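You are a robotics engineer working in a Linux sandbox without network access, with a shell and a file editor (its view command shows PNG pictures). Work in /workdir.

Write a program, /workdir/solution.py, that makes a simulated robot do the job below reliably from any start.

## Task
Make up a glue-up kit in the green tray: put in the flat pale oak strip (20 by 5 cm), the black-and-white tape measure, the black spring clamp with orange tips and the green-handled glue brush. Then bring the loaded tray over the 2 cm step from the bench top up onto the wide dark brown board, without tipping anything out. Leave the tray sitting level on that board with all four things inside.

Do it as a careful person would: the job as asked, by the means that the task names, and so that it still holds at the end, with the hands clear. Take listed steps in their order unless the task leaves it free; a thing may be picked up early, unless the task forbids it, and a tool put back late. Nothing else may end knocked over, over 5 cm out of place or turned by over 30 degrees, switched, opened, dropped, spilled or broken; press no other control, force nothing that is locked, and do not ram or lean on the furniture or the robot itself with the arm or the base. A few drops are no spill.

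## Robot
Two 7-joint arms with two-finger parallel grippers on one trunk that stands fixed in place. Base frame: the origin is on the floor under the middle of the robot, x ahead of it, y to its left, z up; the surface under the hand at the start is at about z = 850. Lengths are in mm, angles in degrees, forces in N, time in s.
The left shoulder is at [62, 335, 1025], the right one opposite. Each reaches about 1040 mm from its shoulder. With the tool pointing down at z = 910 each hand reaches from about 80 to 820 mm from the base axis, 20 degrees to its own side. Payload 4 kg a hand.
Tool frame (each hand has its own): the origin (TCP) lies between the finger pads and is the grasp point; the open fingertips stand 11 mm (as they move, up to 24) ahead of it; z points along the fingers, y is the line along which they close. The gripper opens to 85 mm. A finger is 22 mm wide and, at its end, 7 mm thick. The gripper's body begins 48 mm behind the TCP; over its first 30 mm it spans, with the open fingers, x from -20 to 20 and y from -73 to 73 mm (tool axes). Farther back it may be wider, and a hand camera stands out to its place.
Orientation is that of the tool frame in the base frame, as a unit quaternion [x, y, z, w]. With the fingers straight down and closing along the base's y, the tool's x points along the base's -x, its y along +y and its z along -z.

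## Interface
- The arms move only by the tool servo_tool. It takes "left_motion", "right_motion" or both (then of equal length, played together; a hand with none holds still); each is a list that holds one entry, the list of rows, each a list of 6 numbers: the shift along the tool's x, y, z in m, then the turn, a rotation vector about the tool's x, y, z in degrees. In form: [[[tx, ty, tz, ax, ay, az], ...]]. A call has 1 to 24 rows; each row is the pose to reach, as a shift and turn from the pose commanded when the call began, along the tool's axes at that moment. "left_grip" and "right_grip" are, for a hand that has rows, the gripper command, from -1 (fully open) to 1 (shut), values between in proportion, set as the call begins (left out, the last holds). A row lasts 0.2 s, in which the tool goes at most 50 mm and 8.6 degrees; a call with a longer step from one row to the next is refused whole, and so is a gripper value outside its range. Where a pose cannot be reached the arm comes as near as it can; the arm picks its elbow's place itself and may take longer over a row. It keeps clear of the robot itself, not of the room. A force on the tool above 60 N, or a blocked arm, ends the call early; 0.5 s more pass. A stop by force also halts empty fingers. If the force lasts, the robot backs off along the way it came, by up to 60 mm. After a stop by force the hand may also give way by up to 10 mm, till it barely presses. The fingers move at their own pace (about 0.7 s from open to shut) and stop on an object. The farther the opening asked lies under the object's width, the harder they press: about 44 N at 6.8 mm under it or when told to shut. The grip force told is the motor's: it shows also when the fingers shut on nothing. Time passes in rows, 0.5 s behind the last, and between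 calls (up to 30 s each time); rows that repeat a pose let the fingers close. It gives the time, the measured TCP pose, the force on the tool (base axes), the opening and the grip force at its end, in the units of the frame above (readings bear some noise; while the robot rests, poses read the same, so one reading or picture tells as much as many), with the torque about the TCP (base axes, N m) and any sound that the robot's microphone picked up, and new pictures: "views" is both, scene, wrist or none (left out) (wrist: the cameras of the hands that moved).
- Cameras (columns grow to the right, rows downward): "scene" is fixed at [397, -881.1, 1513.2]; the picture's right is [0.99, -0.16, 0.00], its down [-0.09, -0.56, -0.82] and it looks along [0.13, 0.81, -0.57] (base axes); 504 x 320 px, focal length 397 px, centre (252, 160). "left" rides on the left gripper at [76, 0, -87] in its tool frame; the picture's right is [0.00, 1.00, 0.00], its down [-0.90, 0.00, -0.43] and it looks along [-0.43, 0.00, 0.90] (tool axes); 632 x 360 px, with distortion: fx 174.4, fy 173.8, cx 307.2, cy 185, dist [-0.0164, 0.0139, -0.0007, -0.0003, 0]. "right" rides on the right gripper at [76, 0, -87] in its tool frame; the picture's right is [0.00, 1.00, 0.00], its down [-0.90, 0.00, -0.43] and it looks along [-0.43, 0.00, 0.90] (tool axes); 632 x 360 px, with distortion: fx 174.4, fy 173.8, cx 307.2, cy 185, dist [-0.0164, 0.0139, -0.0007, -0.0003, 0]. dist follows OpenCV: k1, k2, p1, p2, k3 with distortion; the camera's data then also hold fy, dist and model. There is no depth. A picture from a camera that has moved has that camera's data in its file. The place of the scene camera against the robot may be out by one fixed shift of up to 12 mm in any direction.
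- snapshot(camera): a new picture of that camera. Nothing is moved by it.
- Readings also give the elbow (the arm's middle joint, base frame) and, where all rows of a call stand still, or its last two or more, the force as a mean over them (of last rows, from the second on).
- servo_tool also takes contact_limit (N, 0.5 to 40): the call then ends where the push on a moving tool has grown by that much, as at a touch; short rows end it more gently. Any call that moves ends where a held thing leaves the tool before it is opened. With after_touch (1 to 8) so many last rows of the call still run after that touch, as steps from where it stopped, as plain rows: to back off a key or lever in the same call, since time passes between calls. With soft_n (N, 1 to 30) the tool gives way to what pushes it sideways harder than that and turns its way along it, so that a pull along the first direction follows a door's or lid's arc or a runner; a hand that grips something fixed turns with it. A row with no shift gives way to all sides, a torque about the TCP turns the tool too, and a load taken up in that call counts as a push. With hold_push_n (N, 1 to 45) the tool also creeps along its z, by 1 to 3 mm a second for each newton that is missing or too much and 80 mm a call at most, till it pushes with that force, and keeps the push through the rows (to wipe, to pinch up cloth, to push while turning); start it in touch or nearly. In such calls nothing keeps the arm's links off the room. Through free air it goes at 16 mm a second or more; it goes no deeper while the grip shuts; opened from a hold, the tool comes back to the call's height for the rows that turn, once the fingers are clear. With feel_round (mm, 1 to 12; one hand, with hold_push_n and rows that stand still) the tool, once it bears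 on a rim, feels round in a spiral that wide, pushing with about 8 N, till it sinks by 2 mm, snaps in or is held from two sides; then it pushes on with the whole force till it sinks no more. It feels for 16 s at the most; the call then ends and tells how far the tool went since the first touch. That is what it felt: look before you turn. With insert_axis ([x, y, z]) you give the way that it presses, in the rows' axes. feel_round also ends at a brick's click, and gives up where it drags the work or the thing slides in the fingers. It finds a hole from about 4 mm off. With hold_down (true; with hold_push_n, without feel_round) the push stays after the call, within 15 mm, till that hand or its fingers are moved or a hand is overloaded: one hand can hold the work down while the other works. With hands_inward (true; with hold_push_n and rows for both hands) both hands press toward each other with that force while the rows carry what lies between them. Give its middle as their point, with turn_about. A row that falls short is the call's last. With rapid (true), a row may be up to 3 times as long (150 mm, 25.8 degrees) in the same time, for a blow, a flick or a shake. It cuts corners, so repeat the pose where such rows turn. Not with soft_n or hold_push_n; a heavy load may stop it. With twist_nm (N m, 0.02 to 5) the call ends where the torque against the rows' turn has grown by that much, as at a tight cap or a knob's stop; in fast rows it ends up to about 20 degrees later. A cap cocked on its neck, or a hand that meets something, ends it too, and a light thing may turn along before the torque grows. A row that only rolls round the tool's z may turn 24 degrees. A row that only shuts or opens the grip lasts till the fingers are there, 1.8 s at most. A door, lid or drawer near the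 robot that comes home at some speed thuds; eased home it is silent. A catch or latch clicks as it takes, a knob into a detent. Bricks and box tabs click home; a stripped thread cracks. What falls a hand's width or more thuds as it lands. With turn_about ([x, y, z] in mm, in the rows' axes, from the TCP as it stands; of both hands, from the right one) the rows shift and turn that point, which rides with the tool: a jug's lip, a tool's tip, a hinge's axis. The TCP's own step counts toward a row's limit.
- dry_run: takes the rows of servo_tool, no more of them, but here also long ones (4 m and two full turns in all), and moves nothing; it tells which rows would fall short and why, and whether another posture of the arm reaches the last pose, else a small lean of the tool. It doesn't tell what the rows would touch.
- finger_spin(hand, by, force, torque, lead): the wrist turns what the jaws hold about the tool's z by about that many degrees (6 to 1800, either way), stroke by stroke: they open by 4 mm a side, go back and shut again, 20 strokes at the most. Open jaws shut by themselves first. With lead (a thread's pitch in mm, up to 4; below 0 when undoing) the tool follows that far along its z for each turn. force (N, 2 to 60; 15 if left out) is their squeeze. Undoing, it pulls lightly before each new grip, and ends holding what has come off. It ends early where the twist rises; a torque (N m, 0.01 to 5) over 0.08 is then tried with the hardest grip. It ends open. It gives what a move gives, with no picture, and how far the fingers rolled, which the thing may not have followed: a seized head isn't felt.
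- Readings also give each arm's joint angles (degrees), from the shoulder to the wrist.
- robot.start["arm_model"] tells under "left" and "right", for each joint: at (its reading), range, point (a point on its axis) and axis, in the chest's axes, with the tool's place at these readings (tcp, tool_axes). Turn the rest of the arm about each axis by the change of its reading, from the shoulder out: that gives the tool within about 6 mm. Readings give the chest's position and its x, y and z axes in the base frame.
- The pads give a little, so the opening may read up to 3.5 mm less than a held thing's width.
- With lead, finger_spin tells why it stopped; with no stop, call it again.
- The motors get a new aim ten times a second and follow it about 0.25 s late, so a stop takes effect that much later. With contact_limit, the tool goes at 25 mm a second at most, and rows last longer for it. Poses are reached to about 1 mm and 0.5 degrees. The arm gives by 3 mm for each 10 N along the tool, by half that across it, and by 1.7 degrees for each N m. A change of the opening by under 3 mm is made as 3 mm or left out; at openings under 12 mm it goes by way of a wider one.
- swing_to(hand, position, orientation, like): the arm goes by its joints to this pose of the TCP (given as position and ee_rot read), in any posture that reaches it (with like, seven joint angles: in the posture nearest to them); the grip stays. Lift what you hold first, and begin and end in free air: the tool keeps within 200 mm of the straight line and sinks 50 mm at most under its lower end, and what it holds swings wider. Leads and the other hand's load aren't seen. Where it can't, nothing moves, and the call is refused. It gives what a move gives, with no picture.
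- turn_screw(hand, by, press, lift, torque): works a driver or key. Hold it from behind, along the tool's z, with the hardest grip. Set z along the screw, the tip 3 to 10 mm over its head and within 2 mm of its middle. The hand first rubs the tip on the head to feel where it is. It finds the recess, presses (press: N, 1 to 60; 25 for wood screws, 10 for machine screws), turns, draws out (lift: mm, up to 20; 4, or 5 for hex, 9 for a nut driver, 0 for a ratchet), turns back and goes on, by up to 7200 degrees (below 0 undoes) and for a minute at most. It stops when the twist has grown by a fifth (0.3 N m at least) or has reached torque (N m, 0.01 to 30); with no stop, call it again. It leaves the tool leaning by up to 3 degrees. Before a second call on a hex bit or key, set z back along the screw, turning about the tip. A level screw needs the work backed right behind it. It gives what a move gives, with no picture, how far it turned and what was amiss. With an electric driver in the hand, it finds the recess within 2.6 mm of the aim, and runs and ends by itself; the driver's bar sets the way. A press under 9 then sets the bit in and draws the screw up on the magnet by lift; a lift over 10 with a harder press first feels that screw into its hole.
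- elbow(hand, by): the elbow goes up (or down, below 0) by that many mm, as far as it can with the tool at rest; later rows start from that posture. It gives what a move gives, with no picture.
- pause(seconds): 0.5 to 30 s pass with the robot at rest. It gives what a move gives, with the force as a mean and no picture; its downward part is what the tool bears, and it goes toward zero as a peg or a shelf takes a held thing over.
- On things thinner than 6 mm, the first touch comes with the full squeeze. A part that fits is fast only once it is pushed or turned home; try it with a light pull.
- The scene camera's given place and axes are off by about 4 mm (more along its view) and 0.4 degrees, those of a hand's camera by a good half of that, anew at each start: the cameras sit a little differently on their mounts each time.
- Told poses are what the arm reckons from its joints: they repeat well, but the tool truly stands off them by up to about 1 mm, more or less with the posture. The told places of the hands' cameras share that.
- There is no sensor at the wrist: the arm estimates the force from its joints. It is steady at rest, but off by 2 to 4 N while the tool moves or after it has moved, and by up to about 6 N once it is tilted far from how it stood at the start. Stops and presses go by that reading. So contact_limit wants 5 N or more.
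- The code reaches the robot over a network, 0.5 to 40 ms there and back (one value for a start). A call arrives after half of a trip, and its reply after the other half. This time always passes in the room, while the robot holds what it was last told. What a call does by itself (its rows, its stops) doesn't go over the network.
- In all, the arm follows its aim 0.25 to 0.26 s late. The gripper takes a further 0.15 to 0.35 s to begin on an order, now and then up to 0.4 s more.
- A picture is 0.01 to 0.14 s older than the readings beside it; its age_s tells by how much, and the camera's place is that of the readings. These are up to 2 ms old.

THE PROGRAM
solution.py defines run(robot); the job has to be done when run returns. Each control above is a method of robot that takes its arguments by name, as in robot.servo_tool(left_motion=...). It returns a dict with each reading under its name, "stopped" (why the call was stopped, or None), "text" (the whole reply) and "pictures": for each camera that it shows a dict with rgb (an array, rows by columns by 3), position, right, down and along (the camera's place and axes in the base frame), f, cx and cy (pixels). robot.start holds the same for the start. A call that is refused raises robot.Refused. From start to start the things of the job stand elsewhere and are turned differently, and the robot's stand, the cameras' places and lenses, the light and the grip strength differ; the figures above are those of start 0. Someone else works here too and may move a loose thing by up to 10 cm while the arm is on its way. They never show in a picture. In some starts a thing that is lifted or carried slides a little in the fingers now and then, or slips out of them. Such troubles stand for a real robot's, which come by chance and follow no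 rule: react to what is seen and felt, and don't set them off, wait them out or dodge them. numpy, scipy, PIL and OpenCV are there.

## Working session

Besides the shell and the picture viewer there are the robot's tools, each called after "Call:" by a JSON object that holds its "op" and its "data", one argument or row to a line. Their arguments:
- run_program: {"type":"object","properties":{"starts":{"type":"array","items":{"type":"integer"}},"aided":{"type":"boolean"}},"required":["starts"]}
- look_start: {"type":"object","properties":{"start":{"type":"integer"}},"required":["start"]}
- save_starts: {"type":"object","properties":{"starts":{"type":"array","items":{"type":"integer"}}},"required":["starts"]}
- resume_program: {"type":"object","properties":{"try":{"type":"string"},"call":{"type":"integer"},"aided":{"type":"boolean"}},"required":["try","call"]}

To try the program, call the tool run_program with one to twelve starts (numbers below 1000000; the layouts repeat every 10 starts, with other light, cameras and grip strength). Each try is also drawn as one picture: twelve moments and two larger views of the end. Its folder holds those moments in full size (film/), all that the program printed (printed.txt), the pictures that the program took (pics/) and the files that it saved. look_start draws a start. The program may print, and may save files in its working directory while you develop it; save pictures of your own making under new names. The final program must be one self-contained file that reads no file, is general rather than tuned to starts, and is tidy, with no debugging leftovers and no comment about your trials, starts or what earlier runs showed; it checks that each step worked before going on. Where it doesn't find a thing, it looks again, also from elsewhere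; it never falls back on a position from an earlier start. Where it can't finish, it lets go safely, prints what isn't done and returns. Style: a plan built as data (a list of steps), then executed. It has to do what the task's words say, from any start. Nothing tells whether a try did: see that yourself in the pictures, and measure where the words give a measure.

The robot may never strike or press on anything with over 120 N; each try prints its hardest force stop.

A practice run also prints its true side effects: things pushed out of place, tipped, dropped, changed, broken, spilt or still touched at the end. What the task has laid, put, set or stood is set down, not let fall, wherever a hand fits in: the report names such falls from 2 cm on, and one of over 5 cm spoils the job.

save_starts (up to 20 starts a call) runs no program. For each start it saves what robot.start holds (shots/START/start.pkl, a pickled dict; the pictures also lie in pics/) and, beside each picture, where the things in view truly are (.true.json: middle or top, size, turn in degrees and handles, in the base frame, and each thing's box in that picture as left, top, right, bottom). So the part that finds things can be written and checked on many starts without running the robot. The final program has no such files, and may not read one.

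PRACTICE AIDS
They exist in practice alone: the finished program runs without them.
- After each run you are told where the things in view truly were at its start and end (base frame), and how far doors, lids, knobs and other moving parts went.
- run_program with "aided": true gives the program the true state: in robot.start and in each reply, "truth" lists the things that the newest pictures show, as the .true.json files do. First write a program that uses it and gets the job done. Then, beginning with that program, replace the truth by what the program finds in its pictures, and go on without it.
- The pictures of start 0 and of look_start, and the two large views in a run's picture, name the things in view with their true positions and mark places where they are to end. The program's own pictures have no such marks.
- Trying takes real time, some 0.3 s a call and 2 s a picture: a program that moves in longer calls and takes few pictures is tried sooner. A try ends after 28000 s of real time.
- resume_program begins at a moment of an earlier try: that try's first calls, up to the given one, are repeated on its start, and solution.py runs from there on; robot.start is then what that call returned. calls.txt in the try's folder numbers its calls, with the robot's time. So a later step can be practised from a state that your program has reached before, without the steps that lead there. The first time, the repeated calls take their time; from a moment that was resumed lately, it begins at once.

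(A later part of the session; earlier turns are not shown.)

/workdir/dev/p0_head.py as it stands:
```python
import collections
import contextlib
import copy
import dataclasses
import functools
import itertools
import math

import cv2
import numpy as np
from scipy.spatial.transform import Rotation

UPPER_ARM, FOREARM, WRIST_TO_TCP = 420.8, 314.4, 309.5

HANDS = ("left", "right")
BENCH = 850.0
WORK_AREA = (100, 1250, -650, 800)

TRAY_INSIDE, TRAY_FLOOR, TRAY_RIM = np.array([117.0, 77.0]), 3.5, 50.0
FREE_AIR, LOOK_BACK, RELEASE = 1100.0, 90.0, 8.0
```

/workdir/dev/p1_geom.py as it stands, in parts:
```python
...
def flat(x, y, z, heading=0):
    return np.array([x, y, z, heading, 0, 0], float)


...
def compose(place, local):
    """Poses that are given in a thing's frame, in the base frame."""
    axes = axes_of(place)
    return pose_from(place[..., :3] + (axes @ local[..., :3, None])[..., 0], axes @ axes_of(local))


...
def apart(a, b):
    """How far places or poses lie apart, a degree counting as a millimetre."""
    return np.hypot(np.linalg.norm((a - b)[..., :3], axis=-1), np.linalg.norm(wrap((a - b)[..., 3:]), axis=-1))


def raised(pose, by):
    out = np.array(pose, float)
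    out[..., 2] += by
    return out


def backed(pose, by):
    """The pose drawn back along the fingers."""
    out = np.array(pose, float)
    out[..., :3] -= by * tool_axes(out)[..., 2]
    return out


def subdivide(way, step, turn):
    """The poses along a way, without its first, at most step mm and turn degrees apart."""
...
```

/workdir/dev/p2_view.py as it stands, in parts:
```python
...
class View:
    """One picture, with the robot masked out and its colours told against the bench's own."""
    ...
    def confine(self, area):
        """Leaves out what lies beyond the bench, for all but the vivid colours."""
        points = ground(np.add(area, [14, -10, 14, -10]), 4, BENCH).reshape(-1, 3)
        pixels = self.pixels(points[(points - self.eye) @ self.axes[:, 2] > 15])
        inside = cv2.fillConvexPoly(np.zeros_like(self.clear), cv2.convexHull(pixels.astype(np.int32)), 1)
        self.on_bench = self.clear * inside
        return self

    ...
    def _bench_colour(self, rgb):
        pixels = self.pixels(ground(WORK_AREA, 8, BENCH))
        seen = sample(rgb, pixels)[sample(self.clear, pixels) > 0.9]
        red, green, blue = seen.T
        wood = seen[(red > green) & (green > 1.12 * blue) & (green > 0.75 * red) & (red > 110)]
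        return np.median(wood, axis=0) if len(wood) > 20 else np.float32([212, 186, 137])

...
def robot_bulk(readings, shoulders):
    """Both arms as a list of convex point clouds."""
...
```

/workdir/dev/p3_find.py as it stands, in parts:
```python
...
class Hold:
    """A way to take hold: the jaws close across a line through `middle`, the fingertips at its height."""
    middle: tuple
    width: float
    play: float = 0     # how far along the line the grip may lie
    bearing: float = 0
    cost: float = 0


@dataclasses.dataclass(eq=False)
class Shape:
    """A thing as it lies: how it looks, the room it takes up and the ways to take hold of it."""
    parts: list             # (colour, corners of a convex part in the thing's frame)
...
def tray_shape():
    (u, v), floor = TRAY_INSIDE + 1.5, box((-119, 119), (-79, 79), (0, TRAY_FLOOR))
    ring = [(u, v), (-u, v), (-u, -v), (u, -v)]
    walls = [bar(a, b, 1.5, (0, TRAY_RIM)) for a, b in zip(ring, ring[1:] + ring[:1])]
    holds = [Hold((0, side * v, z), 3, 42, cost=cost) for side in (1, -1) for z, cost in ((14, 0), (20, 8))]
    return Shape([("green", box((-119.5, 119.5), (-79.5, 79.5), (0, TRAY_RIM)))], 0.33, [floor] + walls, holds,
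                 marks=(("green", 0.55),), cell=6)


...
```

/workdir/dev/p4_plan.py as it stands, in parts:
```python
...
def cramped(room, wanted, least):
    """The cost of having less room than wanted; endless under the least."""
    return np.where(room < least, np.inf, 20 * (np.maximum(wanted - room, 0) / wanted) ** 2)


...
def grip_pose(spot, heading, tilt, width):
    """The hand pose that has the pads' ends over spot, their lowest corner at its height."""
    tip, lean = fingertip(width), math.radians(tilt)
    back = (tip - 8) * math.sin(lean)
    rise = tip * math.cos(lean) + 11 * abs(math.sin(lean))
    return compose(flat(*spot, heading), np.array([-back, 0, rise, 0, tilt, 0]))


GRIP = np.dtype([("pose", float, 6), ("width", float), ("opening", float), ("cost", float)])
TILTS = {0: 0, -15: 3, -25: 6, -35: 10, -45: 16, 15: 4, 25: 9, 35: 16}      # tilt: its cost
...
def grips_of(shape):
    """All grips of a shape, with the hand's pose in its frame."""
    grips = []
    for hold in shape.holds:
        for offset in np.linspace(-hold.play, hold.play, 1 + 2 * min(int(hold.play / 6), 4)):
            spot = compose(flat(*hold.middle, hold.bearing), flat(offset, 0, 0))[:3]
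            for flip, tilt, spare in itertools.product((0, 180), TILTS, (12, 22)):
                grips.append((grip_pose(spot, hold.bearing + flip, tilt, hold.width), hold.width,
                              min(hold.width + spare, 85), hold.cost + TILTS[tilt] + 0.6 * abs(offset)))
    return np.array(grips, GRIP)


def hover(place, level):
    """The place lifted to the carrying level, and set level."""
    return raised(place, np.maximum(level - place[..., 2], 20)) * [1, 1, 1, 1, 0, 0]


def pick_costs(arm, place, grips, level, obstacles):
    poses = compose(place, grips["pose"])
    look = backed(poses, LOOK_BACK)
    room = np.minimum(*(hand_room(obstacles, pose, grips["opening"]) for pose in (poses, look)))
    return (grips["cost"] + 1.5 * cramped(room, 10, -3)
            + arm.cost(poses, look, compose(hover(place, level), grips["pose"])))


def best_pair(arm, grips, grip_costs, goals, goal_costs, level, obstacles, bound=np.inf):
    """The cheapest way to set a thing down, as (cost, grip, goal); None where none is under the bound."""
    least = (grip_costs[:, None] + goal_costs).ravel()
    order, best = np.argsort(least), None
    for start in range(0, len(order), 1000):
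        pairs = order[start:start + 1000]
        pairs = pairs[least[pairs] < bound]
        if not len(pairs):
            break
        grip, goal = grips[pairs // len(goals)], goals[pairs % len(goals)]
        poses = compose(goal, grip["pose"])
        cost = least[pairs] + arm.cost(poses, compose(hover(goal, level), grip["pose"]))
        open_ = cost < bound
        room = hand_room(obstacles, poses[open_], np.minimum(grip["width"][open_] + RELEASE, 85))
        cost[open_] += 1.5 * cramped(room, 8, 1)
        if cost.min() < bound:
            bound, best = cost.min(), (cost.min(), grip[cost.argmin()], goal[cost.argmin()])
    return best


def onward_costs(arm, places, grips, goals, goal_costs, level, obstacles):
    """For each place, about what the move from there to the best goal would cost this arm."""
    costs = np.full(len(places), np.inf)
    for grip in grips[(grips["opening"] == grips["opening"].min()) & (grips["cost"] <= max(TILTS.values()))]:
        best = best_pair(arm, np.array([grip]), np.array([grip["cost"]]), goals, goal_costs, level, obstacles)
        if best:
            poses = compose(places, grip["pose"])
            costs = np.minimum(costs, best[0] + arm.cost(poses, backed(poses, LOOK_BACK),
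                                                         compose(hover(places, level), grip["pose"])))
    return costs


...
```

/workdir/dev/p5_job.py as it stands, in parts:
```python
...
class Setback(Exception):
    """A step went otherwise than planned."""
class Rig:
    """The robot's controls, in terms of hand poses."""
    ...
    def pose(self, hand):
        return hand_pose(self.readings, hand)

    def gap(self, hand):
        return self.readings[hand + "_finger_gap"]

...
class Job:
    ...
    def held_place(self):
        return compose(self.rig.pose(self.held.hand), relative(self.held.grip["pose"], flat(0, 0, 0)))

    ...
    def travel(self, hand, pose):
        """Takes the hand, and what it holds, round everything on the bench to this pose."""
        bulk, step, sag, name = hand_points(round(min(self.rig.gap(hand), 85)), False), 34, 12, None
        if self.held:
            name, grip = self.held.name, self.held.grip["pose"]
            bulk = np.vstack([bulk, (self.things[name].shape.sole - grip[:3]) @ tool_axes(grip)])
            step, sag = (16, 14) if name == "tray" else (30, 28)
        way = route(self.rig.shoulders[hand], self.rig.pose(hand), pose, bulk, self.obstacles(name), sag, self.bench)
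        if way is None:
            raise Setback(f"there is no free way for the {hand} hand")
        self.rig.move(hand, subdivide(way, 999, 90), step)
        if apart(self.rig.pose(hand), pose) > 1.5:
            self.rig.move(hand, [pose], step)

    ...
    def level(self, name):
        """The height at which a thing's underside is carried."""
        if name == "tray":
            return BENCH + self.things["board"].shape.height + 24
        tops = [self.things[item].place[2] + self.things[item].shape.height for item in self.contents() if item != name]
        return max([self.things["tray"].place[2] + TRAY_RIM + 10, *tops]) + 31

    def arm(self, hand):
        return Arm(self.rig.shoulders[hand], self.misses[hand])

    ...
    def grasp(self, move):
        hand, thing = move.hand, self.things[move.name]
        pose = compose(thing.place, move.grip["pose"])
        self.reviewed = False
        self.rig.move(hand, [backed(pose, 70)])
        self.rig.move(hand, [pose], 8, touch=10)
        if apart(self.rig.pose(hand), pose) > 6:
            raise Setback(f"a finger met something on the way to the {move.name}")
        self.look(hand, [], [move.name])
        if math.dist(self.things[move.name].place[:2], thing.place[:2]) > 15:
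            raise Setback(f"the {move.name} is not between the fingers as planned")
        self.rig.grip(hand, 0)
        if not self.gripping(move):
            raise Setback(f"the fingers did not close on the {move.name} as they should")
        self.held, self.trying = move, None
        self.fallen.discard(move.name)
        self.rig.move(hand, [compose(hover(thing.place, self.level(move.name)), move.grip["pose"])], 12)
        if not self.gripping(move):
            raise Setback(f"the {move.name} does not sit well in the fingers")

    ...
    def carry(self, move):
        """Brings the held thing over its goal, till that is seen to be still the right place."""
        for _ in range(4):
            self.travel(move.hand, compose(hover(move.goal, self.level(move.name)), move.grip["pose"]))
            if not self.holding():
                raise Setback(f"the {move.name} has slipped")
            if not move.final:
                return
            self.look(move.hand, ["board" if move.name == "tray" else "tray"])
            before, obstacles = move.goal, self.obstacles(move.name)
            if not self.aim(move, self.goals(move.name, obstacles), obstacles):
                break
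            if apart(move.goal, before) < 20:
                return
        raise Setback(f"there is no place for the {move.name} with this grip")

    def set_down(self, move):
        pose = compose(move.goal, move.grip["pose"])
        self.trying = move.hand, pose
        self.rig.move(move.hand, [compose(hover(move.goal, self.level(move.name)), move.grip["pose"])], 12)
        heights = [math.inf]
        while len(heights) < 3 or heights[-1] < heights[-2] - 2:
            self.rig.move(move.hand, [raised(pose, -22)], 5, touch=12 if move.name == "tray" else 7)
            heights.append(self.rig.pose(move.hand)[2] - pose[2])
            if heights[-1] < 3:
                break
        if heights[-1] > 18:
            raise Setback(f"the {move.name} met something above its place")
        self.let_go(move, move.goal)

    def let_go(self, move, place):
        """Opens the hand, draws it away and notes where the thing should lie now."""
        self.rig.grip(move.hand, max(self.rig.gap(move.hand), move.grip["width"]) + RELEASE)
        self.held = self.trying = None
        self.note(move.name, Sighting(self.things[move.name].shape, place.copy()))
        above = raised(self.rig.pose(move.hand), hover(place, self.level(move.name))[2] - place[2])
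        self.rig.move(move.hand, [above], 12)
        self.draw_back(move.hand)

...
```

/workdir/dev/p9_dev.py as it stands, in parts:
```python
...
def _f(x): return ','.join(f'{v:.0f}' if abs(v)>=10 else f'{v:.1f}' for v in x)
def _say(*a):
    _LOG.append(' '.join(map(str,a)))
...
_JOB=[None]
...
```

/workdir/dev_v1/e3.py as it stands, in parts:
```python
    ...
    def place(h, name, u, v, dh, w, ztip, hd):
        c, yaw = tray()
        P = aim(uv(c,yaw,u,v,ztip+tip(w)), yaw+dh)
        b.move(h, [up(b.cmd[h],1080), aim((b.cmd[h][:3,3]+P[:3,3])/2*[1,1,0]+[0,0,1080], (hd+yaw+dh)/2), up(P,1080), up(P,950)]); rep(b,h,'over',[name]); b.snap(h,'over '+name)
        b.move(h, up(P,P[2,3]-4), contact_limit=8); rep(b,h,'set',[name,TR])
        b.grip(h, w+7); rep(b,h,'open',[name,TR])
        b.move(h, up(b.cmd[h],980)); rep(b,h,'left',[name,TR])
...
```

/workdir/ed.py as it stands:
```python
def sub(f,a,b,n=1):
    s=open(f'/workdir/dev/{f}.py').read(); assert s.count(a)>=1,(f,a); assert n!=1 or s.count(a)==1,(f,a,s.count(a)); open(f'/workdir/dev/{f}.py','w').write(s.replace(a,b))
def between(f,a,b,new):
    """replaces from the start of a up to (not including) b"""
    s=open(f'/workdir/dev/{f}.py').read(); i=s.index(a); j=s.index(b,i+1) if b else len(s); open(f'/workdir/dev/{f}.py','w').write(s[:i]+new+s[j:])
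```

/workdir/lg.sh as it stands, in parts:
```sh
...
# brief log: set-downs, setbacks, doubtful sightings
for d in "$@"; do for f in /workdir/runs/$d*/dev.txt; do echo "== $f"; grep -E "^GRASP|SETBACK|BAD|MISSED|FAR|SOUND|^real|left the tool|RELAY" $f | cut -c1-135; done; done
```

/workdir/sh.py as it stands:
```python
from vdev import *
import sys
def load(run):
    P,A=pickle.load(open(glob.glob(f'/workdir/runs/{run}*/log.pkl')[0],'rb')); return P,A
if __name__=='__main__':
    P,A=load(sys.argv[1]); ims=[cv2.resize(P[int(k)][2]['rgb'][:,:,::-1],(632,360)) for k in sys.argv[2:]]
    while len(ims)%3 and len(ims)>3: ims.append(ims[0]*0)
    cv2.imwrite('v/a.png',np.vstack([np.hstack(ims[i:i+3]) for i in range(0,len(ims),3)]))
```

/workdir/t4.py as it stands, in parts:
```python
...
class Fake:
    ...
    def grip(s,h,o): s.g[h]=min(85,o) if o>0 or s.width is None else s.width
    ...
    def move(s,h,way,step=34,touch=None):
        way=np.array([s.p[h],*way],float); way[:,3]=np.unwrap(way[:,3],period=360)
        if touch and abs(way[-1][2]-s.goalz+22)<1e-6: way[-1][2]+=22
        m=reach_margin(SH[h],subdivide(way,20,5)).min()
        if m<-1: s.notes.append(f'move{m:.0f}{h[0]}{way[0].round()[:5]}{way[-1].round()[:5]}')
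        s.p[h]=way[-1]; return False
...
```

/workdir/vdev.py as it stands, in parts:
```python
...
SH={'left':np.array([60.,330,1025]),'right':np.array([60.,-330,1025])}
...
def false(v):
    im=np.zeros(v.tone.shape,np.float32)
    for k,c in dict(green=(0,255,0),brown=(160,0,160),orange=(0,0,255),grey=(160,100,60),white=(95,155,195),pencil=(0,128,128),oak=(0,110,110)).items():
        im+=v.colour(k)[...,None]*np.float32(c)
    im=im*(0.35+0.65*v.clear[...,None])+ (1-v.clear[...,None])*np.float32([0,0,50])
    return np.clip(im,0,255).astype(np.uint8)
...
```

View /workdir/runs/016_start68/film.png

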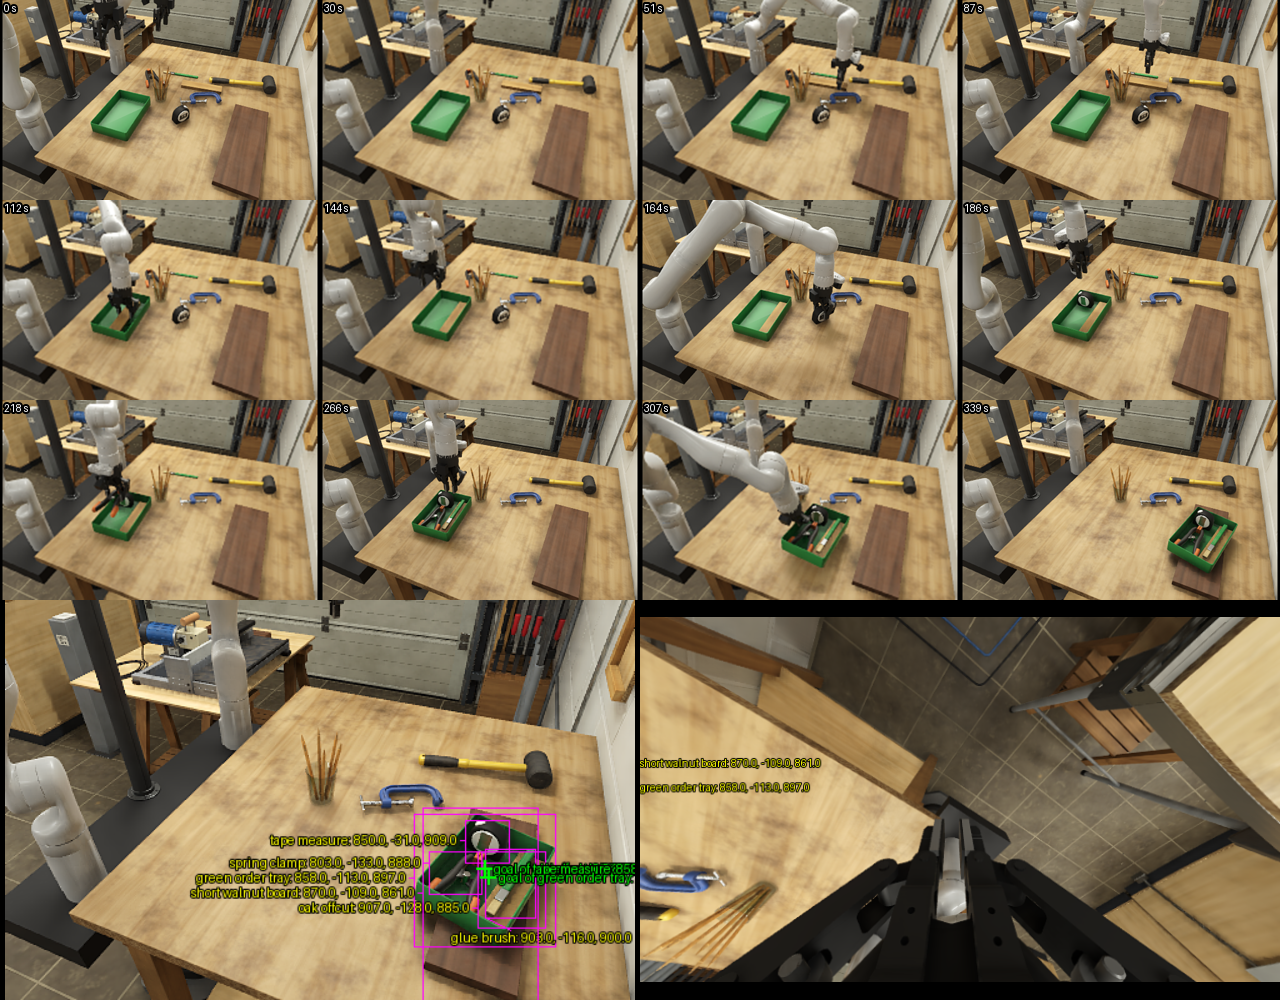

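```bash
cd /workdir; python3 - <<'E'
from ed import *
sub('p3_find','''    cost: float = 0


@dataclasses.dataclass(eq=False)
class Shape''','''    cost: float = 0
    roll: float = 0     # the thing is carried turned about the line by this much, to make up for its sag


@dataclasses.dataclass(eq=False)
class Shape''')
sub('p3_find','''    holds = [Hold((0, side * v, z), 3, 42, cost=cost) for side in (1, -1) for z, cost in ((14, 0), (20, 8))]
''','''    holds = [Hold((0, side * v, z), 3, 42, cost=cost, roll=-4.5 * side)
             for side in (1, -1) for z, cost in ((14, 0), (20, 12))]
''')
sub('p4_plan','''GRIP = np.dtype([("pose", float, 6), ("width", float),''','''GRIP = np.dtype([("pose", float, 6), ("carry", float, 6), ("width", float),''')
between('p4_plan','''                grips.append((grip_pose(''','    return np.array(grips, GRIP)','''                pose = grip_pose(spot, hold.bearing + flip, tilt, hold.width)
                carry = compose(np.array([*spot, 0, 0, hold.roll]), pose - flat(*spot))
                cost = hold.cost + TILTS[tilt] + 0.6 * abs(offset)
                grips.append((pose, carry, hold.width, min(hold.width + spare, 85), cost))
''')
between('p4_plan','def hover(','def pick_costs','''def hover(place, level, grip):
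    """The hand's pose with the thing lifted from this place to the carrying level."""
    return compose(raised(place, np.maximum(level - place[..., 2], 20)) * [1, 1, 1, 1, 0, 0], grip["carry"])


''')
sub('p4_plan','''    return (grips["cost"] + 1.5 * cramped(room, 10, -3)
            + arm.cost(poses, look, compose(hover(place, level), grips["pose"])))
''','''    return grips["cost"] + 1.5 * cramped(room, 10, -3) + arm.cost(poses, look, hover(place, level, grips))
''')
sub('p4_plan','compose(hover(goal, level), grip["pose"])','hover(goal, level, grip)')
sub('p4_plan','''arm.cost(poses, backed(poses, LOOK_BACK),
                                                         compose(hover(places, level), grip["pose"])))''','''arm.cost(poses, backed(poses, LOOK_BACK), hover(places, level, grip)))''')
sub('p5_job','''self.held.name, self.held.grip["pose"]
            bulk''','''self.held.name, self.held.grip["carry"]
            bulk''')
sub('p5_job','(16, 14) if name','(16, 18) if name')
sub('p5_job','shape.height + 24','shape.height + 30')
sub('p5_job','compose(hover(thing.place, self.level(move.name)), move.grip["pose"])','hover(thing.place, self.level(move.name), move.grip)')
sub('p5_job','compose(hover(move.goal, self.level(move.name)), move.grip["pose"])','hover(move.goal, self.level(move.name), move.grip)',0)
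sub('p5_job','''        heights = [math.inf]
        while len(heights) < 3 or heights[-1] < heights[-2] - 2:
            self.rig.move(move.hand, [raised(pose, -22)], 5, touch=12 if move.name == "tray" else 7)
''','''        heights = [math.inf]
        while len(heights) < 3 or heights[-1] < heights[-2] - 2:
            way = [raised(pose, min(heights[-1], 15)), raised(pose, -22)]
            self.rig.move(move.hand, way, 5, touch=12 if move.name == "tray" else 7)
''')
sub('p5_job','''hover(place, self.level(move.name))[2] - place[2])''','''max(self.level(move.name) - place[2], 20))''')
E
python3 t4.py 0 1 2 3 4 > a.txt & python3 t4.py 5 6 7 8 9 > b.txt; wait; cat a.txt b.txt | grep -E "tray|move|SETB|RELAY|Err" | cut -c1-200; grep -h -B3 -A1 -E "left the tool|has slipped|does not sit" runs/011_start40/dev.txt runs/013_start5[08]/dev.txt | grep -E "servo" | cut -c1-175 | head -40
```

```text
   tray  r g(-25,78,180,-15) o12 r6 m21/33 ->(0,0,22,-0) r198/100 [room30 up0 turn21 4.4s]
   tray  r g(-1,-78,0,-35) o12 r4 m27/16 ->(0,0,22,164) r198/120 [room114 up0 turn164 0.0s]
   tray  r g(12,-78,0,-45) o12 r4 m24/9 ->(0,10,22,156) r174/26 [room26 up0 turn97 4.7s]
   tray  r g(12,-78,0,-45) o12 r4 m31/19 ->(0,0,22,164) r196/44 [room44 up0 turn137 0.0s]
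   tray  r g(-20,-78,180,-35) o12 r4 m23/19 ->(0,0,22,0) r198/194 [room117 up0 turn-102 0.0s]
   tray  r g(4,-78,0,-15) o22 r4 m43/19 ->(0,0,22,180) r198/190 [room129 up0 turn149 0.0s]
   tray  r g(1,-78,180,-35) o12 r4 m31/25 ->(0,0,22,-0) r198/120 [room120 up0 turn-52 0.0s]
   tray  r g(20,78,0,-35) o12 r4 m20/16 ->(0,0,22,8) r198/128 [room128 up0 turn22 0.0s]
   tray  r g(-7,78,180,-25) o12 r6 m16/5 ->(0,0,22,-16) r198/106 [room15 up0 turn-19 4.6s]
   tray  r g(-4,78,180,-15) o12 r6 m11/50 ->(0,0,22,0) r198/138 [room72 up0 turn2 0.0s]
  #97 t198.6 servo l 448,324,876,-167,0.3,-0.0 m33 gap 38.4 F 0.4,-1.3,0.6 J 1.0,0.5,-0.4,45,-13 limit    
  #98 t200.3 servo l 448,324,878,-167,0.3,-0.0 m33 gap 16.0 F 0.1,-1.2,0.6 J 1.0,0.6,-0.4,45,-13     
  #99 t201.7 servo l 447,324,922,-167,0.1,0.1 m41 gap 0.0 F 0.6,0.0,-0.2 J 1.1,0.6,-0.3,53,-14  STOP stopped in row 5 (left hand): the held t  inhand -2.4,-9.5,-46,-5.2 tilt 9
  #21 t49.7 servo l 598,202,874,-175,0.1,0.2 m48 gap 50.1 F 0.7,-0.3,0.5 J 14,2.5,-2.2,60,-16     
  #22 t51.7 servo l 598,202,957,-175,0.1,-0.2 m41 gap 36.9 F 0.9,-0.5,0.1 J 15,2.8,-1.6,73,-17  STOP stopped in row 8 (left hand): the held t  inhand 1.1,5.9,-83,0.2 tilt 0 
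  #47 t94.5 servo l 599,209,966,-175,-0.0,-0.1 m40 gap 50.1 F 0.0,0.4,-0.6 J 11,-3.5,2.3,74,-20    inhand 0.3,-0.1,0.5,-0.4 tilt 0 
  #48 t102.5 servo l 284,22,964,83,0.2,0.0 m48 gap 37.5 F -1.2,-1.9,-0.6 J 26,-37,13,61,30  STOP stopped in row 23 (left hand): the held   inhand 2.7,4.4,-67,-8.9 tilt 8 
  #442 t1026.5 servo r 732,-41,899,167,-15,0.0 m40 gap 32.1 F 0.2,0.5,1.4 J 34,22,-11,70,-34     
  #443 t1028.2 servo r 732,-42,968,167,-15,-0.1 m20 gap 0.0 F 1.2,1.1,1.3 J 32,22,-10,81,-34  STOP stopped in row 7 (right hand): the held   inhand 2.0,-4.3,-69,-0.2 tilt 1 
  #514 t1151.8 servo l 449,326,877,-166,0.1,-0.0 m33 gap 15.9 F 0.9,-0.5,0.8 J 0.5,0.1,0.0,45,-14     
  #515 t1153.3 servo l 450,325,946,-166,-0.0,0.0 m45 gap 0.0 F 0.4,-2.2,0.9 J 0.6,0.2,0.0,57,-14  STOP stopped in row 7 (left hand): the held t  inhand 3.9,-9.0,-69,21 tilt 90
  #131 t242.5 servo l 363,-70,896,-93,-0.0,0.2 m26 gap 73.1 F -0.5,1.2,0.9 J 62,14,-9.3,58,-132     
  #132 t244.2 servo l 363,-69,952,-93,-0.2,0.2 m26 gap 45.6 F -0.7,1.0,-1.7 J 62,15,-8.1,67,-133  STOP stopped in row 6 (left hand): the held t  inhand 1.4,-2.3,-57,0.1 tilt 1
  #156 t289.6 servo r 407,-264,897,-179,35,0.2 m27 gap 2.8 F 3.2,0.4,2.0 J -0.8,-14,3.0,87,-13     
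  #157 t290.9 servo r 407,-264,944,-180,35,0.9 m19 gap 6.7 F 2.0,-0.6,-4.7 J -0.5,-14,2.3,95,-13    inhand -3.5,-3.1,-40,0.7 tilt 9 
  #181 t333.0 servo r 408,-272,897,-179,35,0.1 m26 gap 3.1 F 3.0,-0.2,3.0 J -1.3,-13,3.0,88,-12     
  #182 t334.3 servo r 407,-272,944,-180,35,0.3 m20 gap 6.4 F 3.7,1.0,-2.2 J -2.3,-15,2.8,94,-13    inhand -3.9,-5.2,-47,-0.3 tilt 9 
  #206 t376.6 servo r 407,-277,898,180,35,-0.0 m27 gap 3.1 F 3.9,-2.3,1.6 J -2.7,-14,3.1,88,-12     
  #207 t378.1 servo r 406,-277,944,179,35,1.7 m20 gap 7.3 F 2.7,1.2,-3.4 J -1.9,-14,2.8,94,-13    inhand -5.4,-1.9,-46,0.5 tilt 11 
  #232 t421.0 servo r 405,-283,897,179,35,-0.1 m27 gap 3.1 F 3.0,-0.8,1.7 J -3.1,-13,2.7,87,-11     
  #233 t422.6 servo r 404,-285,943,179,35,0.5 m20 gap 7.6 F 3.2,-0.4,-5.6 J -3.0,-13,2.2,94,-11    inhand -4.2,-3.7,-46,0.2 tilt 11 
  #257 t464.5 servo r 404,-291,898,179,35,0.1 m27 gap 3.1 F 4.1,0.9,1.7 J -3.5,-12,2.9,87,-10     
  #258 t466.2 servo r 404,-291,943,178,35,0.5 m21 gap 7.6 F 2.6,-0.4,-3.7 J -4.4,-14,2.8,93,-12    inhand -4.3,-3.9,-46,0.7 tilt 11 
  #283 t509.2 servo r 404,-298,897,179,35,-0.0 m27 gap 3.1 F 4.0,-2.0,1.4 J -4.4,-12,3.0,87,-10     
  #284 t510.7 servo r 404,-298,944,178,35,1.2 m21 gap 7.6 F 3.2,-1.7,-4.6 J -4.6,-13,3.1,93,-11    inhand -4.6,-3.8,-46,0.4 tilt 11 
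  #308 t553.2 servo r 404,-304,897,178,35,-0.1 m27 gap 3.1 F 4.3,-0.8,1.8 J -5.9,-13,3.4,87,-10     
  #309 t554.6 servo r 403,-305,943,177,35,0.8 m21 gap 7.6 F 3.3,0.1,-3.7 J -5.7,-13,2.9,93,-11    inhand -4.6,-3.9,-46,0.2 tilt 11 
```

```bash
cd /workdir; python3 - <<'E'
import cv2,numpy as np
I=[cv2.imread(f'v/r{i}.png') for i in range(10)]
I=[im[:, :330] for im in I]
cv2.imwrite('v/a.png',np.vstack([np.hstack(I[:5]),np.hstack(I[5:])]))
E
```

```text
(no output)
```

View /workdir/v/a.png

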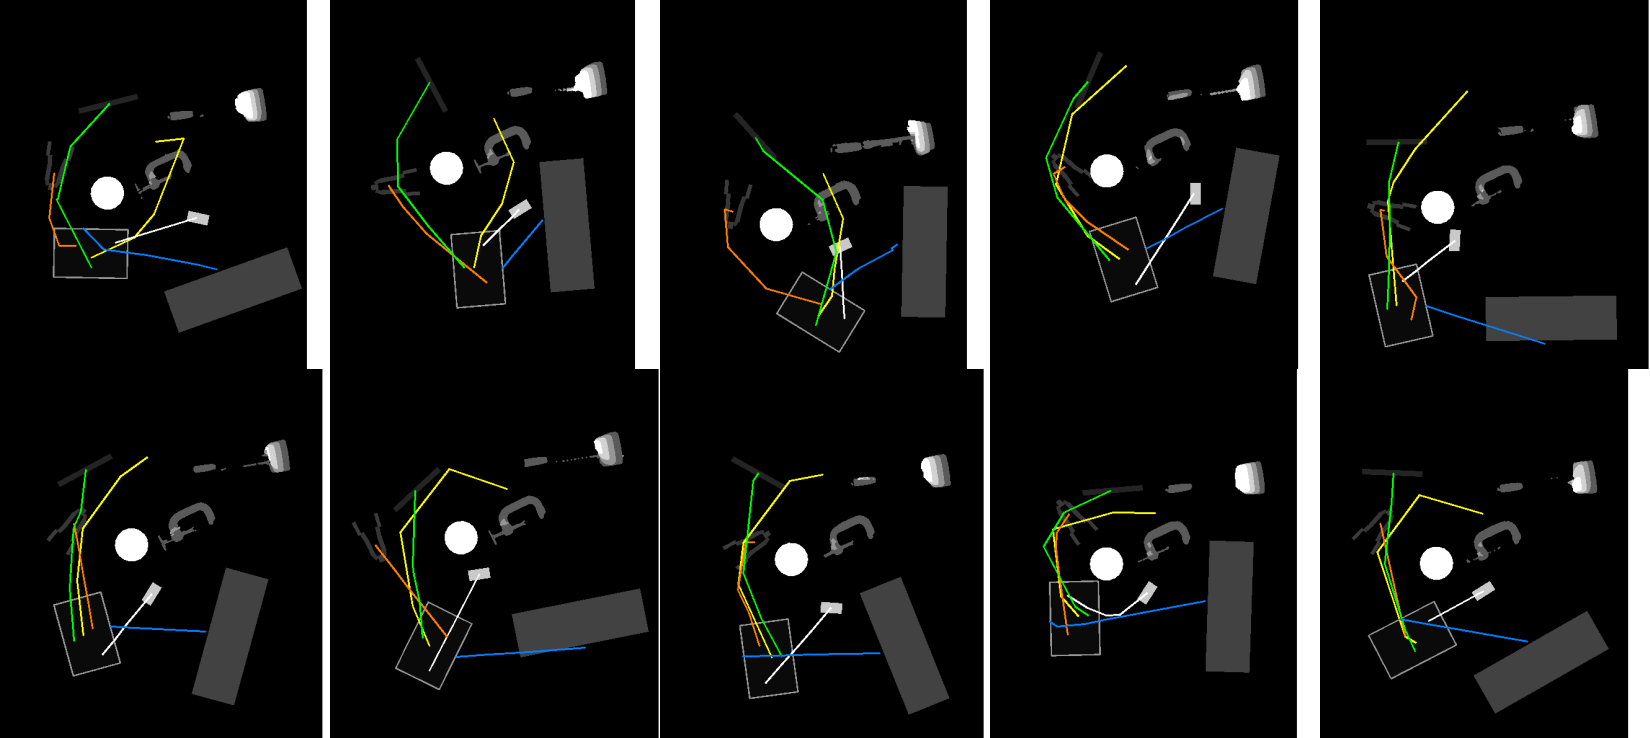

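```bash
cd /workdir; cat >> dev/p9_dev.py <<'E'

# ---- test only: let go of things on the way
INJECT={}
_move=Rig.move
_RNG=[None]
def _move2(self,hand,way,step=34,touch=None):
    j=_JOB[0]
    if _RNG[0] is None: _RNG[0]=np.random.default_rng(int(abs(self.robot.start['pictures']['scene']['rgb'].astype(int).sum())))
    if j.held and step in(16,30) and INJECT.get(j.held.name) and apart(self.pose(hand),way[-1])>60:
        p,lo,hi=INJECT.pop(j.held.name)
        if _RNG[0].random()<p:
            w=np.array([self.pose(hand),*way],float); w[:,3]=np.unwrap(w[:,3],period=360); P=subdivide(w,20,6)
            f=_RNG[0].uniform(lo,hi); _move(self,hand,P[:max(1,int(f*len(P)))],step)
            _say('INJECT',j.held.name,round(f,2),_f(j.held_place())); self.grip(hand,min(85,self.gap(hand)+25)); self.grip(hand,0)
            raise Setback('injected drop')
    return _move(self,hand,way,step,touch)
Rig.move=_move2
E
cat > build.sh <<'E'
#!/bin/sh
cd /workdir
cat dev/p0_head.py dev/p1_geom.py dev/p2_view.py dev/p3_find.py dev/p4_plan.py dev/p5_job.py > solution.py
if [ "$1" = dev ]; then cat dev/p9_dev.py >> solution.py; echo "$2" >> solution.py; fi
python3 -c "import solution" && wc -l solution.py
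E
sed -i 's/\^GRASP|SETBACK/^GRASP|INJECT|SETBACK/' lg.sh
./build.sh dev "INJECT.update(strip=(1,.3,.95),tape=(1,.5,1),clamp=(1,.4,1),brush=(1,.4,1),tray=(1,.3,1))"
```

```text
1507 solution.py
```

Call:
{"op": "run_program", "data": {
  "starts": [64,65,66,67],
  "aided": true
}}

```text
start 64: the program ran to its end; ended at 781 s after 384 calls; force stops 0; side effects: none; picture: runs/017_start64/film.png
truly, at the start (base frame, mm): oak offcut middle [572.0, 360.0, 859.0], turned -105.0 degrees; green order tray middle [361.0, -323.0, 875.0], turned 103.0 degrees; glue brush middle [345.0, 199.0, 856.0], turned -179.0 degrees; spring clamp middle [318.0, -47.0, 862.0], turned 164.0 degrees; tape measure middle [532.0, -117.0, 883.0], turned 88.0 degrees; short walnut board middle [843.0, -365.0, 861.0], turned -179.0 degrees; pencil middle [463.0, 12.0, 928.0], turned 120.0 degrees; pencil middle [491.0, 12.0, 928.0], turned 60.0 degrees; pencil middle [449.0, -11.0, 928.0], turned 180.0 degrees; pencil middle [505.0, -11.0, 928.0], turned 0.0 degrees; pencil middle [463.0, -34.0, 928.0], turned -120.0 degrees; pencil middle [491.0, -34.0, 928.0], turned -60.0 degrees; pencil cup middle [477.0, -11.0, 893.0], turned 0.0 degrees; g clamp middle [653.0, 50.0, 863.0], turned 25.0 degrees
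truly, at the end (base frame, mm): oak offcut middle [834.0, -419.0, 885.0], turned 1.0 degrees; green order tray middle [840.0, -367.0, 897.0], turned -179.0 degrees; glue brush middle [835.0, -417.0, 900.0], turned 2.0 degrees; spring clamp middle [871.0, -366.0, 888.0], turned 176.0 degrees; tape measure middle [760.0, -364.0, 910.0], turned 79.0 degrees; short walnut board middle [843.0, -365.0, 861.0], turned -179.0 degrees
Setback while trying to put the oak strip in the tray: injected drop
Setback while trying to put the tape measure in the tray: injected drop
Setback while trying to put the tape measure in the tray: the tape is not between the fingers as planned
Setback while trying to put the tape measure in the tray: the tape is not to be seen
Setback while trying to put the spring clamp in the tray: injected drop
Setback while trying to put the spring clamp in the tray: the fingers did not close on the clamp as they should
Setback while trying to put the spring clamp in the tray: the right hand fell short
Setback while trying to put the glue brush in the tray: injected drop
Setback while trying to bring the tray up onto the board: injected drop
Done: the tray stands on the board with all four things in it.

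start 65: the program ran to its end; ended at 716 s after 349 calls; force stops 0; side effects: none; picture: runs/017_start65/film.png
truly, at the start (base frame, mm): oak offcut middle [575.0, 372.0, 859.0], turned 90.0 degrees; green order tray middle [381.0, -197.0, 875.0], turned 106.0 degrees; glue brush middle [374.0, 329.0, 856.0], turned -152.0 degrees; spring clamp middle [312.0, 153.0, 862.0], turned 55.0 degrees; tape measure middle [588.0, -70.0, 883.0], turned -127.0 degrees; short walnut board middle [843.0, -208.0, 861.0], turned -105.0 degrees; pencil middle [510.0, 113.0, 928.0], turned 120.0 degrees; pencil middle [496.0, 90.0, 928.0], turned 180.0 degrees; pencil middle [538.0, 113.0, 928.0], turned 60.0 degrees; pencil middle [510.0, 67.0, 928.0], turned -120.0 degrees; pencil middle [552.0, 90.0, 928.0], turned 0.0 degrees; pencil middle [538.0, 67.0, 928.0], turned -60.0 degrees; pencil cup middle [524.0, 90.0, 893.0], turned 0.0 degrees; g clamp middle [700.0, 150.0, 863.0], turned 25.0 degrees
truly, at the end (base frame, mm): oak offcut middle [259.0, -185.0, 863.0], turned 93.0 degrees; green order tray middle [311.0, -188.0, 875.0], turned 93.0 degrees; glue brush middle [457.0, -172.0, 856.0], turned -90.0 degrees; spring clamp middle [315.0, -161.0, 871.0], turned -83.0 degrees; tape measure middle [349.0, -244.0, 870.0], turned 92.0 degrees; short walnut board middle [843.0, -208.0, 861.0], turned -105.0 degrees
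Setback while trying to put the oak strip in the tray: injected drop
Setback while trying to put the tape measure in the tray: injected drop
Setback while trying to put the spring clamp in the tray: injected drop
Setback while trying to put the spring clamp in the tray: neither hand can bring the clamp to its place
Setback while trying to put the glue brush in the tray: injected drop
Setback while trying to put the glue brush in the tray: the brush met something above its place
Setback while trying to put the oak strip in the tray: neither hand can bring the strip to its place
Setback while trying to put the oak strip in the tray: neither hand can bring the strip to its place
Setback while trying to put the oak strip in the tray: neither hand can bring the strip to its place
Setback while trying to put the oak strip in the tray: neither hand can bring the strip to its place
Setback while trying to put the oak strip in the tray: neither hand can bring the strip to its place
Setback while trying to put the oak strip in the tray: neither hand can bring the strip to its place
Setback while trying to put the oak strip in the tray: neither hand can bring the strip to its place
Not done: put the oak strip in the tray
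Not done: put the tape measure in the tray
Not done: put the spring clamp in the tray
Not done: put the glue brush in the tray
Not done: bring the tray up onto the board
Not done: take the hands clear and look at the result

start 66: the program ran to its end; ended at 783 s after 386 calls; force stops 0; side effects: none; picture: runs/017_start66/film.png
truly, at the start (base frame, mm): oak offcut middle [680.0, 272.0, 859.0], turned 5.0 degrees; green order tray middle [435.0, -234.0, 875.0], turned -117.0 degrees; glue brush middle [382.0, 269.0, 856.0], turned 43.0 degrees; spring clamp middle [265.0, 106.0, 864.0], turned -63.0 degrees; tape measure middle [582.0, -3.0, 883.0], turned 4.0 degrees; short walnut board middle [908.0, -163.0, 861.0], turned 11.0 degrees; pencil middle [496.0, 111.0, 928.0], turned 180.0 degrees; pencil middle [510.0, 134.0, 928.0], turned 120.0 degrees; pencil middle [510.0, 88.0, 928.0], turned -120.0 degrees; pencil middle [538.0, 134.0, 928.0], turned 60.0 degrees; pencil middle [538.0, 88.0, 928.0], turned -60.0 degrees; pencil middle [552.0, 111.0, 928.0], turned 0.0 degrees; pencil cup middle [524.0, 111.0, 893.0], turned 0.0 degrees
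truly, at the end (base frame, mm): oak offcut middle [921.0, -112.0, 885.0], turned -172.0 degrees; green order tray middle [914.0, -162.0, 897.0], turned -170.0 degrees; glue brush middle [922.0, -103.0, 900.0], turned -176.0 degrees; spring clamp middle [886.0, -199.0, 888.0], turned 178.0 degrees; tape measure middle [1019.0, -178.0, 909.0], turned -80.0 degrees; short walnut board middle [908.0, -163.0, 861.0], turned 11.0 degrees
Setback while trying to put the oak strip in the tray: a finger met something on the way to the strip
Setback while trying to put the oak strip in the tray: injected drop
Setback while trying to put the oak strip in the tray: stopped in row 7 (right hand): the held thing left the tool; the commanded pose is now the measured one
Setback while trying to put the tape measure in the tray: injected drop
Setback while trying to put the tape measure in the tray: the tray is not to be seen
Setback while trying to put the spring clamp in the tray: injected drop
Setback while trying to put the glue brush in the tray: stopped in row 7 (left hand): the held thing left the tool; the commanded pose is now the measured one
Setback while trying to put the glue brush in the tray: injected drop
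Setback while trying to bring the tray up onto the board: injected drop
Done: the tray stands on the board with all four things in it.

start 67: the program ran to its end; ended at 542 s after 154 calls; force stops 0; side effects: none; picture: runs/017_start67/film.png
truly, at the start (base frame, mm): oak offcut middle [630.0, 316.0, 859.0], turned 102.0 degrees; green order tray middle [450.0, -274.0, 875.0], turned 97.0 degrees; glue brush middle [417.0, 321.0, 856.0], turned 148.0 degrees; spring clamp middle [379.0, 107.0, 862.0], turned 33.0 degrees; tape measure middle [654.0, -110.0, 883.0], turned -7.0 degrees; short walnut board middle [888.0, -234.0, 861.0], turned 112.0 degrees; pencil middle [510.0, 27.0, 928.0], turned -120.0 degrees; pencil middle [538.0, 27.0, 928.0], turned -60.0 degrees; pencil middle [496.0, 50.0, 928.0], turned 180.0 degrees; pencil middle [552.0, 50.0, 928.0], turned 0.0 degrees; pencil middle [510.0, 73.0, 928.0], turned 120.0 degrees; pencil middle [538.0, 73.0, 928.0], turned 60.0 degrees; pencil cup middle [524.0, 50.0, 893.0], turned 0.0 degrees
truly, at the end (base frame, mm): oak offcut middle [630.0, 316.0, 859.0], turned 102.0 degrees; green order tray middle [450.0, -274.0, 875.0], turned 97.0 degrees; glue brush middle [417.0, 321.0, 856.0], turned 148.0 degrees; spring clamp middle [379.0, 107.0, 862.0], turned 33.0 degrees; tape measure middle [654.0, -110.0, 883.0], turned -7.0 degrees; short walnut board middle [888.0, -234.0, 861.0], turned 112.0 degrees
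Setback while trying to find the things on the bench: not found: strip, clamp
Setback while trying to find the things on the bench: not found: strip, clamp
Setback while trying to find the things on the bench: not found: strip, clamp
Setback while trying to find the things on the bench: not found: strip, clamp, brush
Setback while trying to find the things on the bench: not found: strip, clamp
Setback while trying to find the things on the bench: not found: strip, clamp
Setback while trying to find the things on the bench: not found: strip, clamp
Not done: find the things on the bench
Not done: put the oak strip in the tray
Not done: put the tape measure in the tray
Not done: put the spring clamp in the tray
Not done: put the glue brush in the tray
Not done: bring the tray up onto the board
Not done: take the hands clear and look at the result
```

```bash
cd /workdir; head -42 runs/017_start67/dev.txt | cut -c1-150; python3 - <<'E'
from sh import *
P,A=load('017_start67'); print(A)
ims=[]
for n,cam,pic,r,*_ in P[:5]:
    v=View(pic,robot_bulk(r,SH)).confine(A); print(cam,v._bench_colour(pic['rgb'].astype(np.float32)))
    ims.append(cv2.resize(pic['rgb'][:,:,::-1],(632,360))); ims.append(cv2.resize(false(v),(632,360)))
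cv2.imwrite('v/a.png',np.vstack([np.hstack([ims[0],ims[2],ims[8]]),np.hstack([ims[1],ims[3],ims[9]]),np.hstack([ims[4],ims[6],ims[7]])]))
E
```

```text
  #1 t6.7 swing l 340,280,1100,180,-25,-0.2 m37 gap 85.1 F 1.7,-1.6,1.0 J 14,-2.7,6.7,60,-18     
  #2 snap left pic0
  #3 t9.4 swing l 660,300,1100,180,-25,0.2 m47 gap 85.1 F 0.8,-1.4,2.1 J 4.7,2.1,0.1,59,-2.9     
  #4 snap left pic1
  #5 t12.4 swing l 300,560,1130,-140,0.1,0.1 m25 gap 85.1 F 1.5,-0.3,-0.4 J -41,3.4,-0.3,89,4.4     
  #6 t21.7 swing r 370,-200,1100,-180,-25,0.2 m48 gap 85.1 F 0.6,-1.8,0.4 J 4.0,-24,7.7,58,-31     
  #7 snap right pic2
  #8 t24.4 swing r 680,-230,1100,-180,-25,0.0 m49 gap 85.1 F -1.2,0.8,0.9 J 17,10,-0.6,61,-9.1     
  #9 snap right pic3
  #10 t28.4 swing r 240,-590,1130,125,-0.0,0.0 m25 gap 85.1 F -0.6,-0.6,-1.3 J -47,8.3,0.0,89,0.6     
  #11 snap scene pic4
    locate tray ok 0 at 450,-272,850,97 q0.65 s2.0 err 1.5,-0.5,0.0,0.1
    locate board ok 0 at 889,-230,850,112 q0.65 s2.5 err 3.0,-1.9,0.0,0.3
    locate tray ok 0 at 450,-272,850,97 q0.68 s3.0 moved 0 err 1.5,-0.5,0.0,0.1
    locate cup MISSED
    locate strip MISSED
    locate tape MISSED
    locate clamp MISSED
    locate brush MISSED
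    locate cup MISSED
    locate strip MISSED
    locate tape MISSED
    locate clamp MISSED
    locate brush MISSED
  #12 t46.9 swing l 330,120,1100,120,-25,0.1 m48 gap 85.1 F 0.9,-0.6,0.1 J 54,22,-8.0,58,31     
  #13 snap left pic5
  #14 t52.6 swing l 600,420,1100,-90,-25,0.2 m22 gap 85.1 F 1.6,-1.2,0.7 J 32,68,-16,90,-67     
  #15 snap left pic6
  #16 t57.0 swing l 300,560,1130,-140,-0.1,-0.2 m25 gap 85.1 F 1.4,0.1,0.7 J -40,4.0,0.0,89,3.9     
  #17 t60.8 swing r 600,-61,1100,-130,-25,0.0 m50 gap 85.1 F -1.2,0.2,-1.2 J 5.6,-25,0.7,62,24     
  #18 snap right pic7
  #19 t68.2 swing r 400,-380,1100,90,-25,-0.1 m29 gap 85.1 F 0.9,0.1,0.3 J 77,77,14,80,-93     
  #20 snap right pic8
  #21 t74.8 swing r 240,-590,1130,125,0.3,0.2 m25 gap 85.1 F -0.8,-1.4,-0.8 J -36,19,0.1,89,0.3     
  #22 snap scene pic9
    locate tray ok 0 at 450,-274,850,97 q0.60 s3.3 moved 1 err 0.2,-0.3,0.0,0.1
    locate board ok 0 at 889,-231,850,112 q0.63 s3.7 moved 0 err 2.6,-1.7,0.0,0.3
    locate tray ok 0 at 450,-274,850,97 q0.63 s4.3 moved 0 err 0.2,-0.3,0.0,0.1
    locate cup ok 0 at 524,51,850,0.0 q0.23 s5.0
    locate strip MISSED
    locate tape ok 0 at 654,-110,850,170 q0.27 s5.9 err 0.5,0.4,0.0,-2.6
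    locate clamp MISSED
[ 435. 1150. -450.  315.]
left [201.75    194.50195 163.25   ]
left [210.      206.15234 174.7627 ]
right [232.02539 215.9414  176.61328]
right [232.92969 215.875   172.01465]
scene [210.23828 198.5     157.02637]
```

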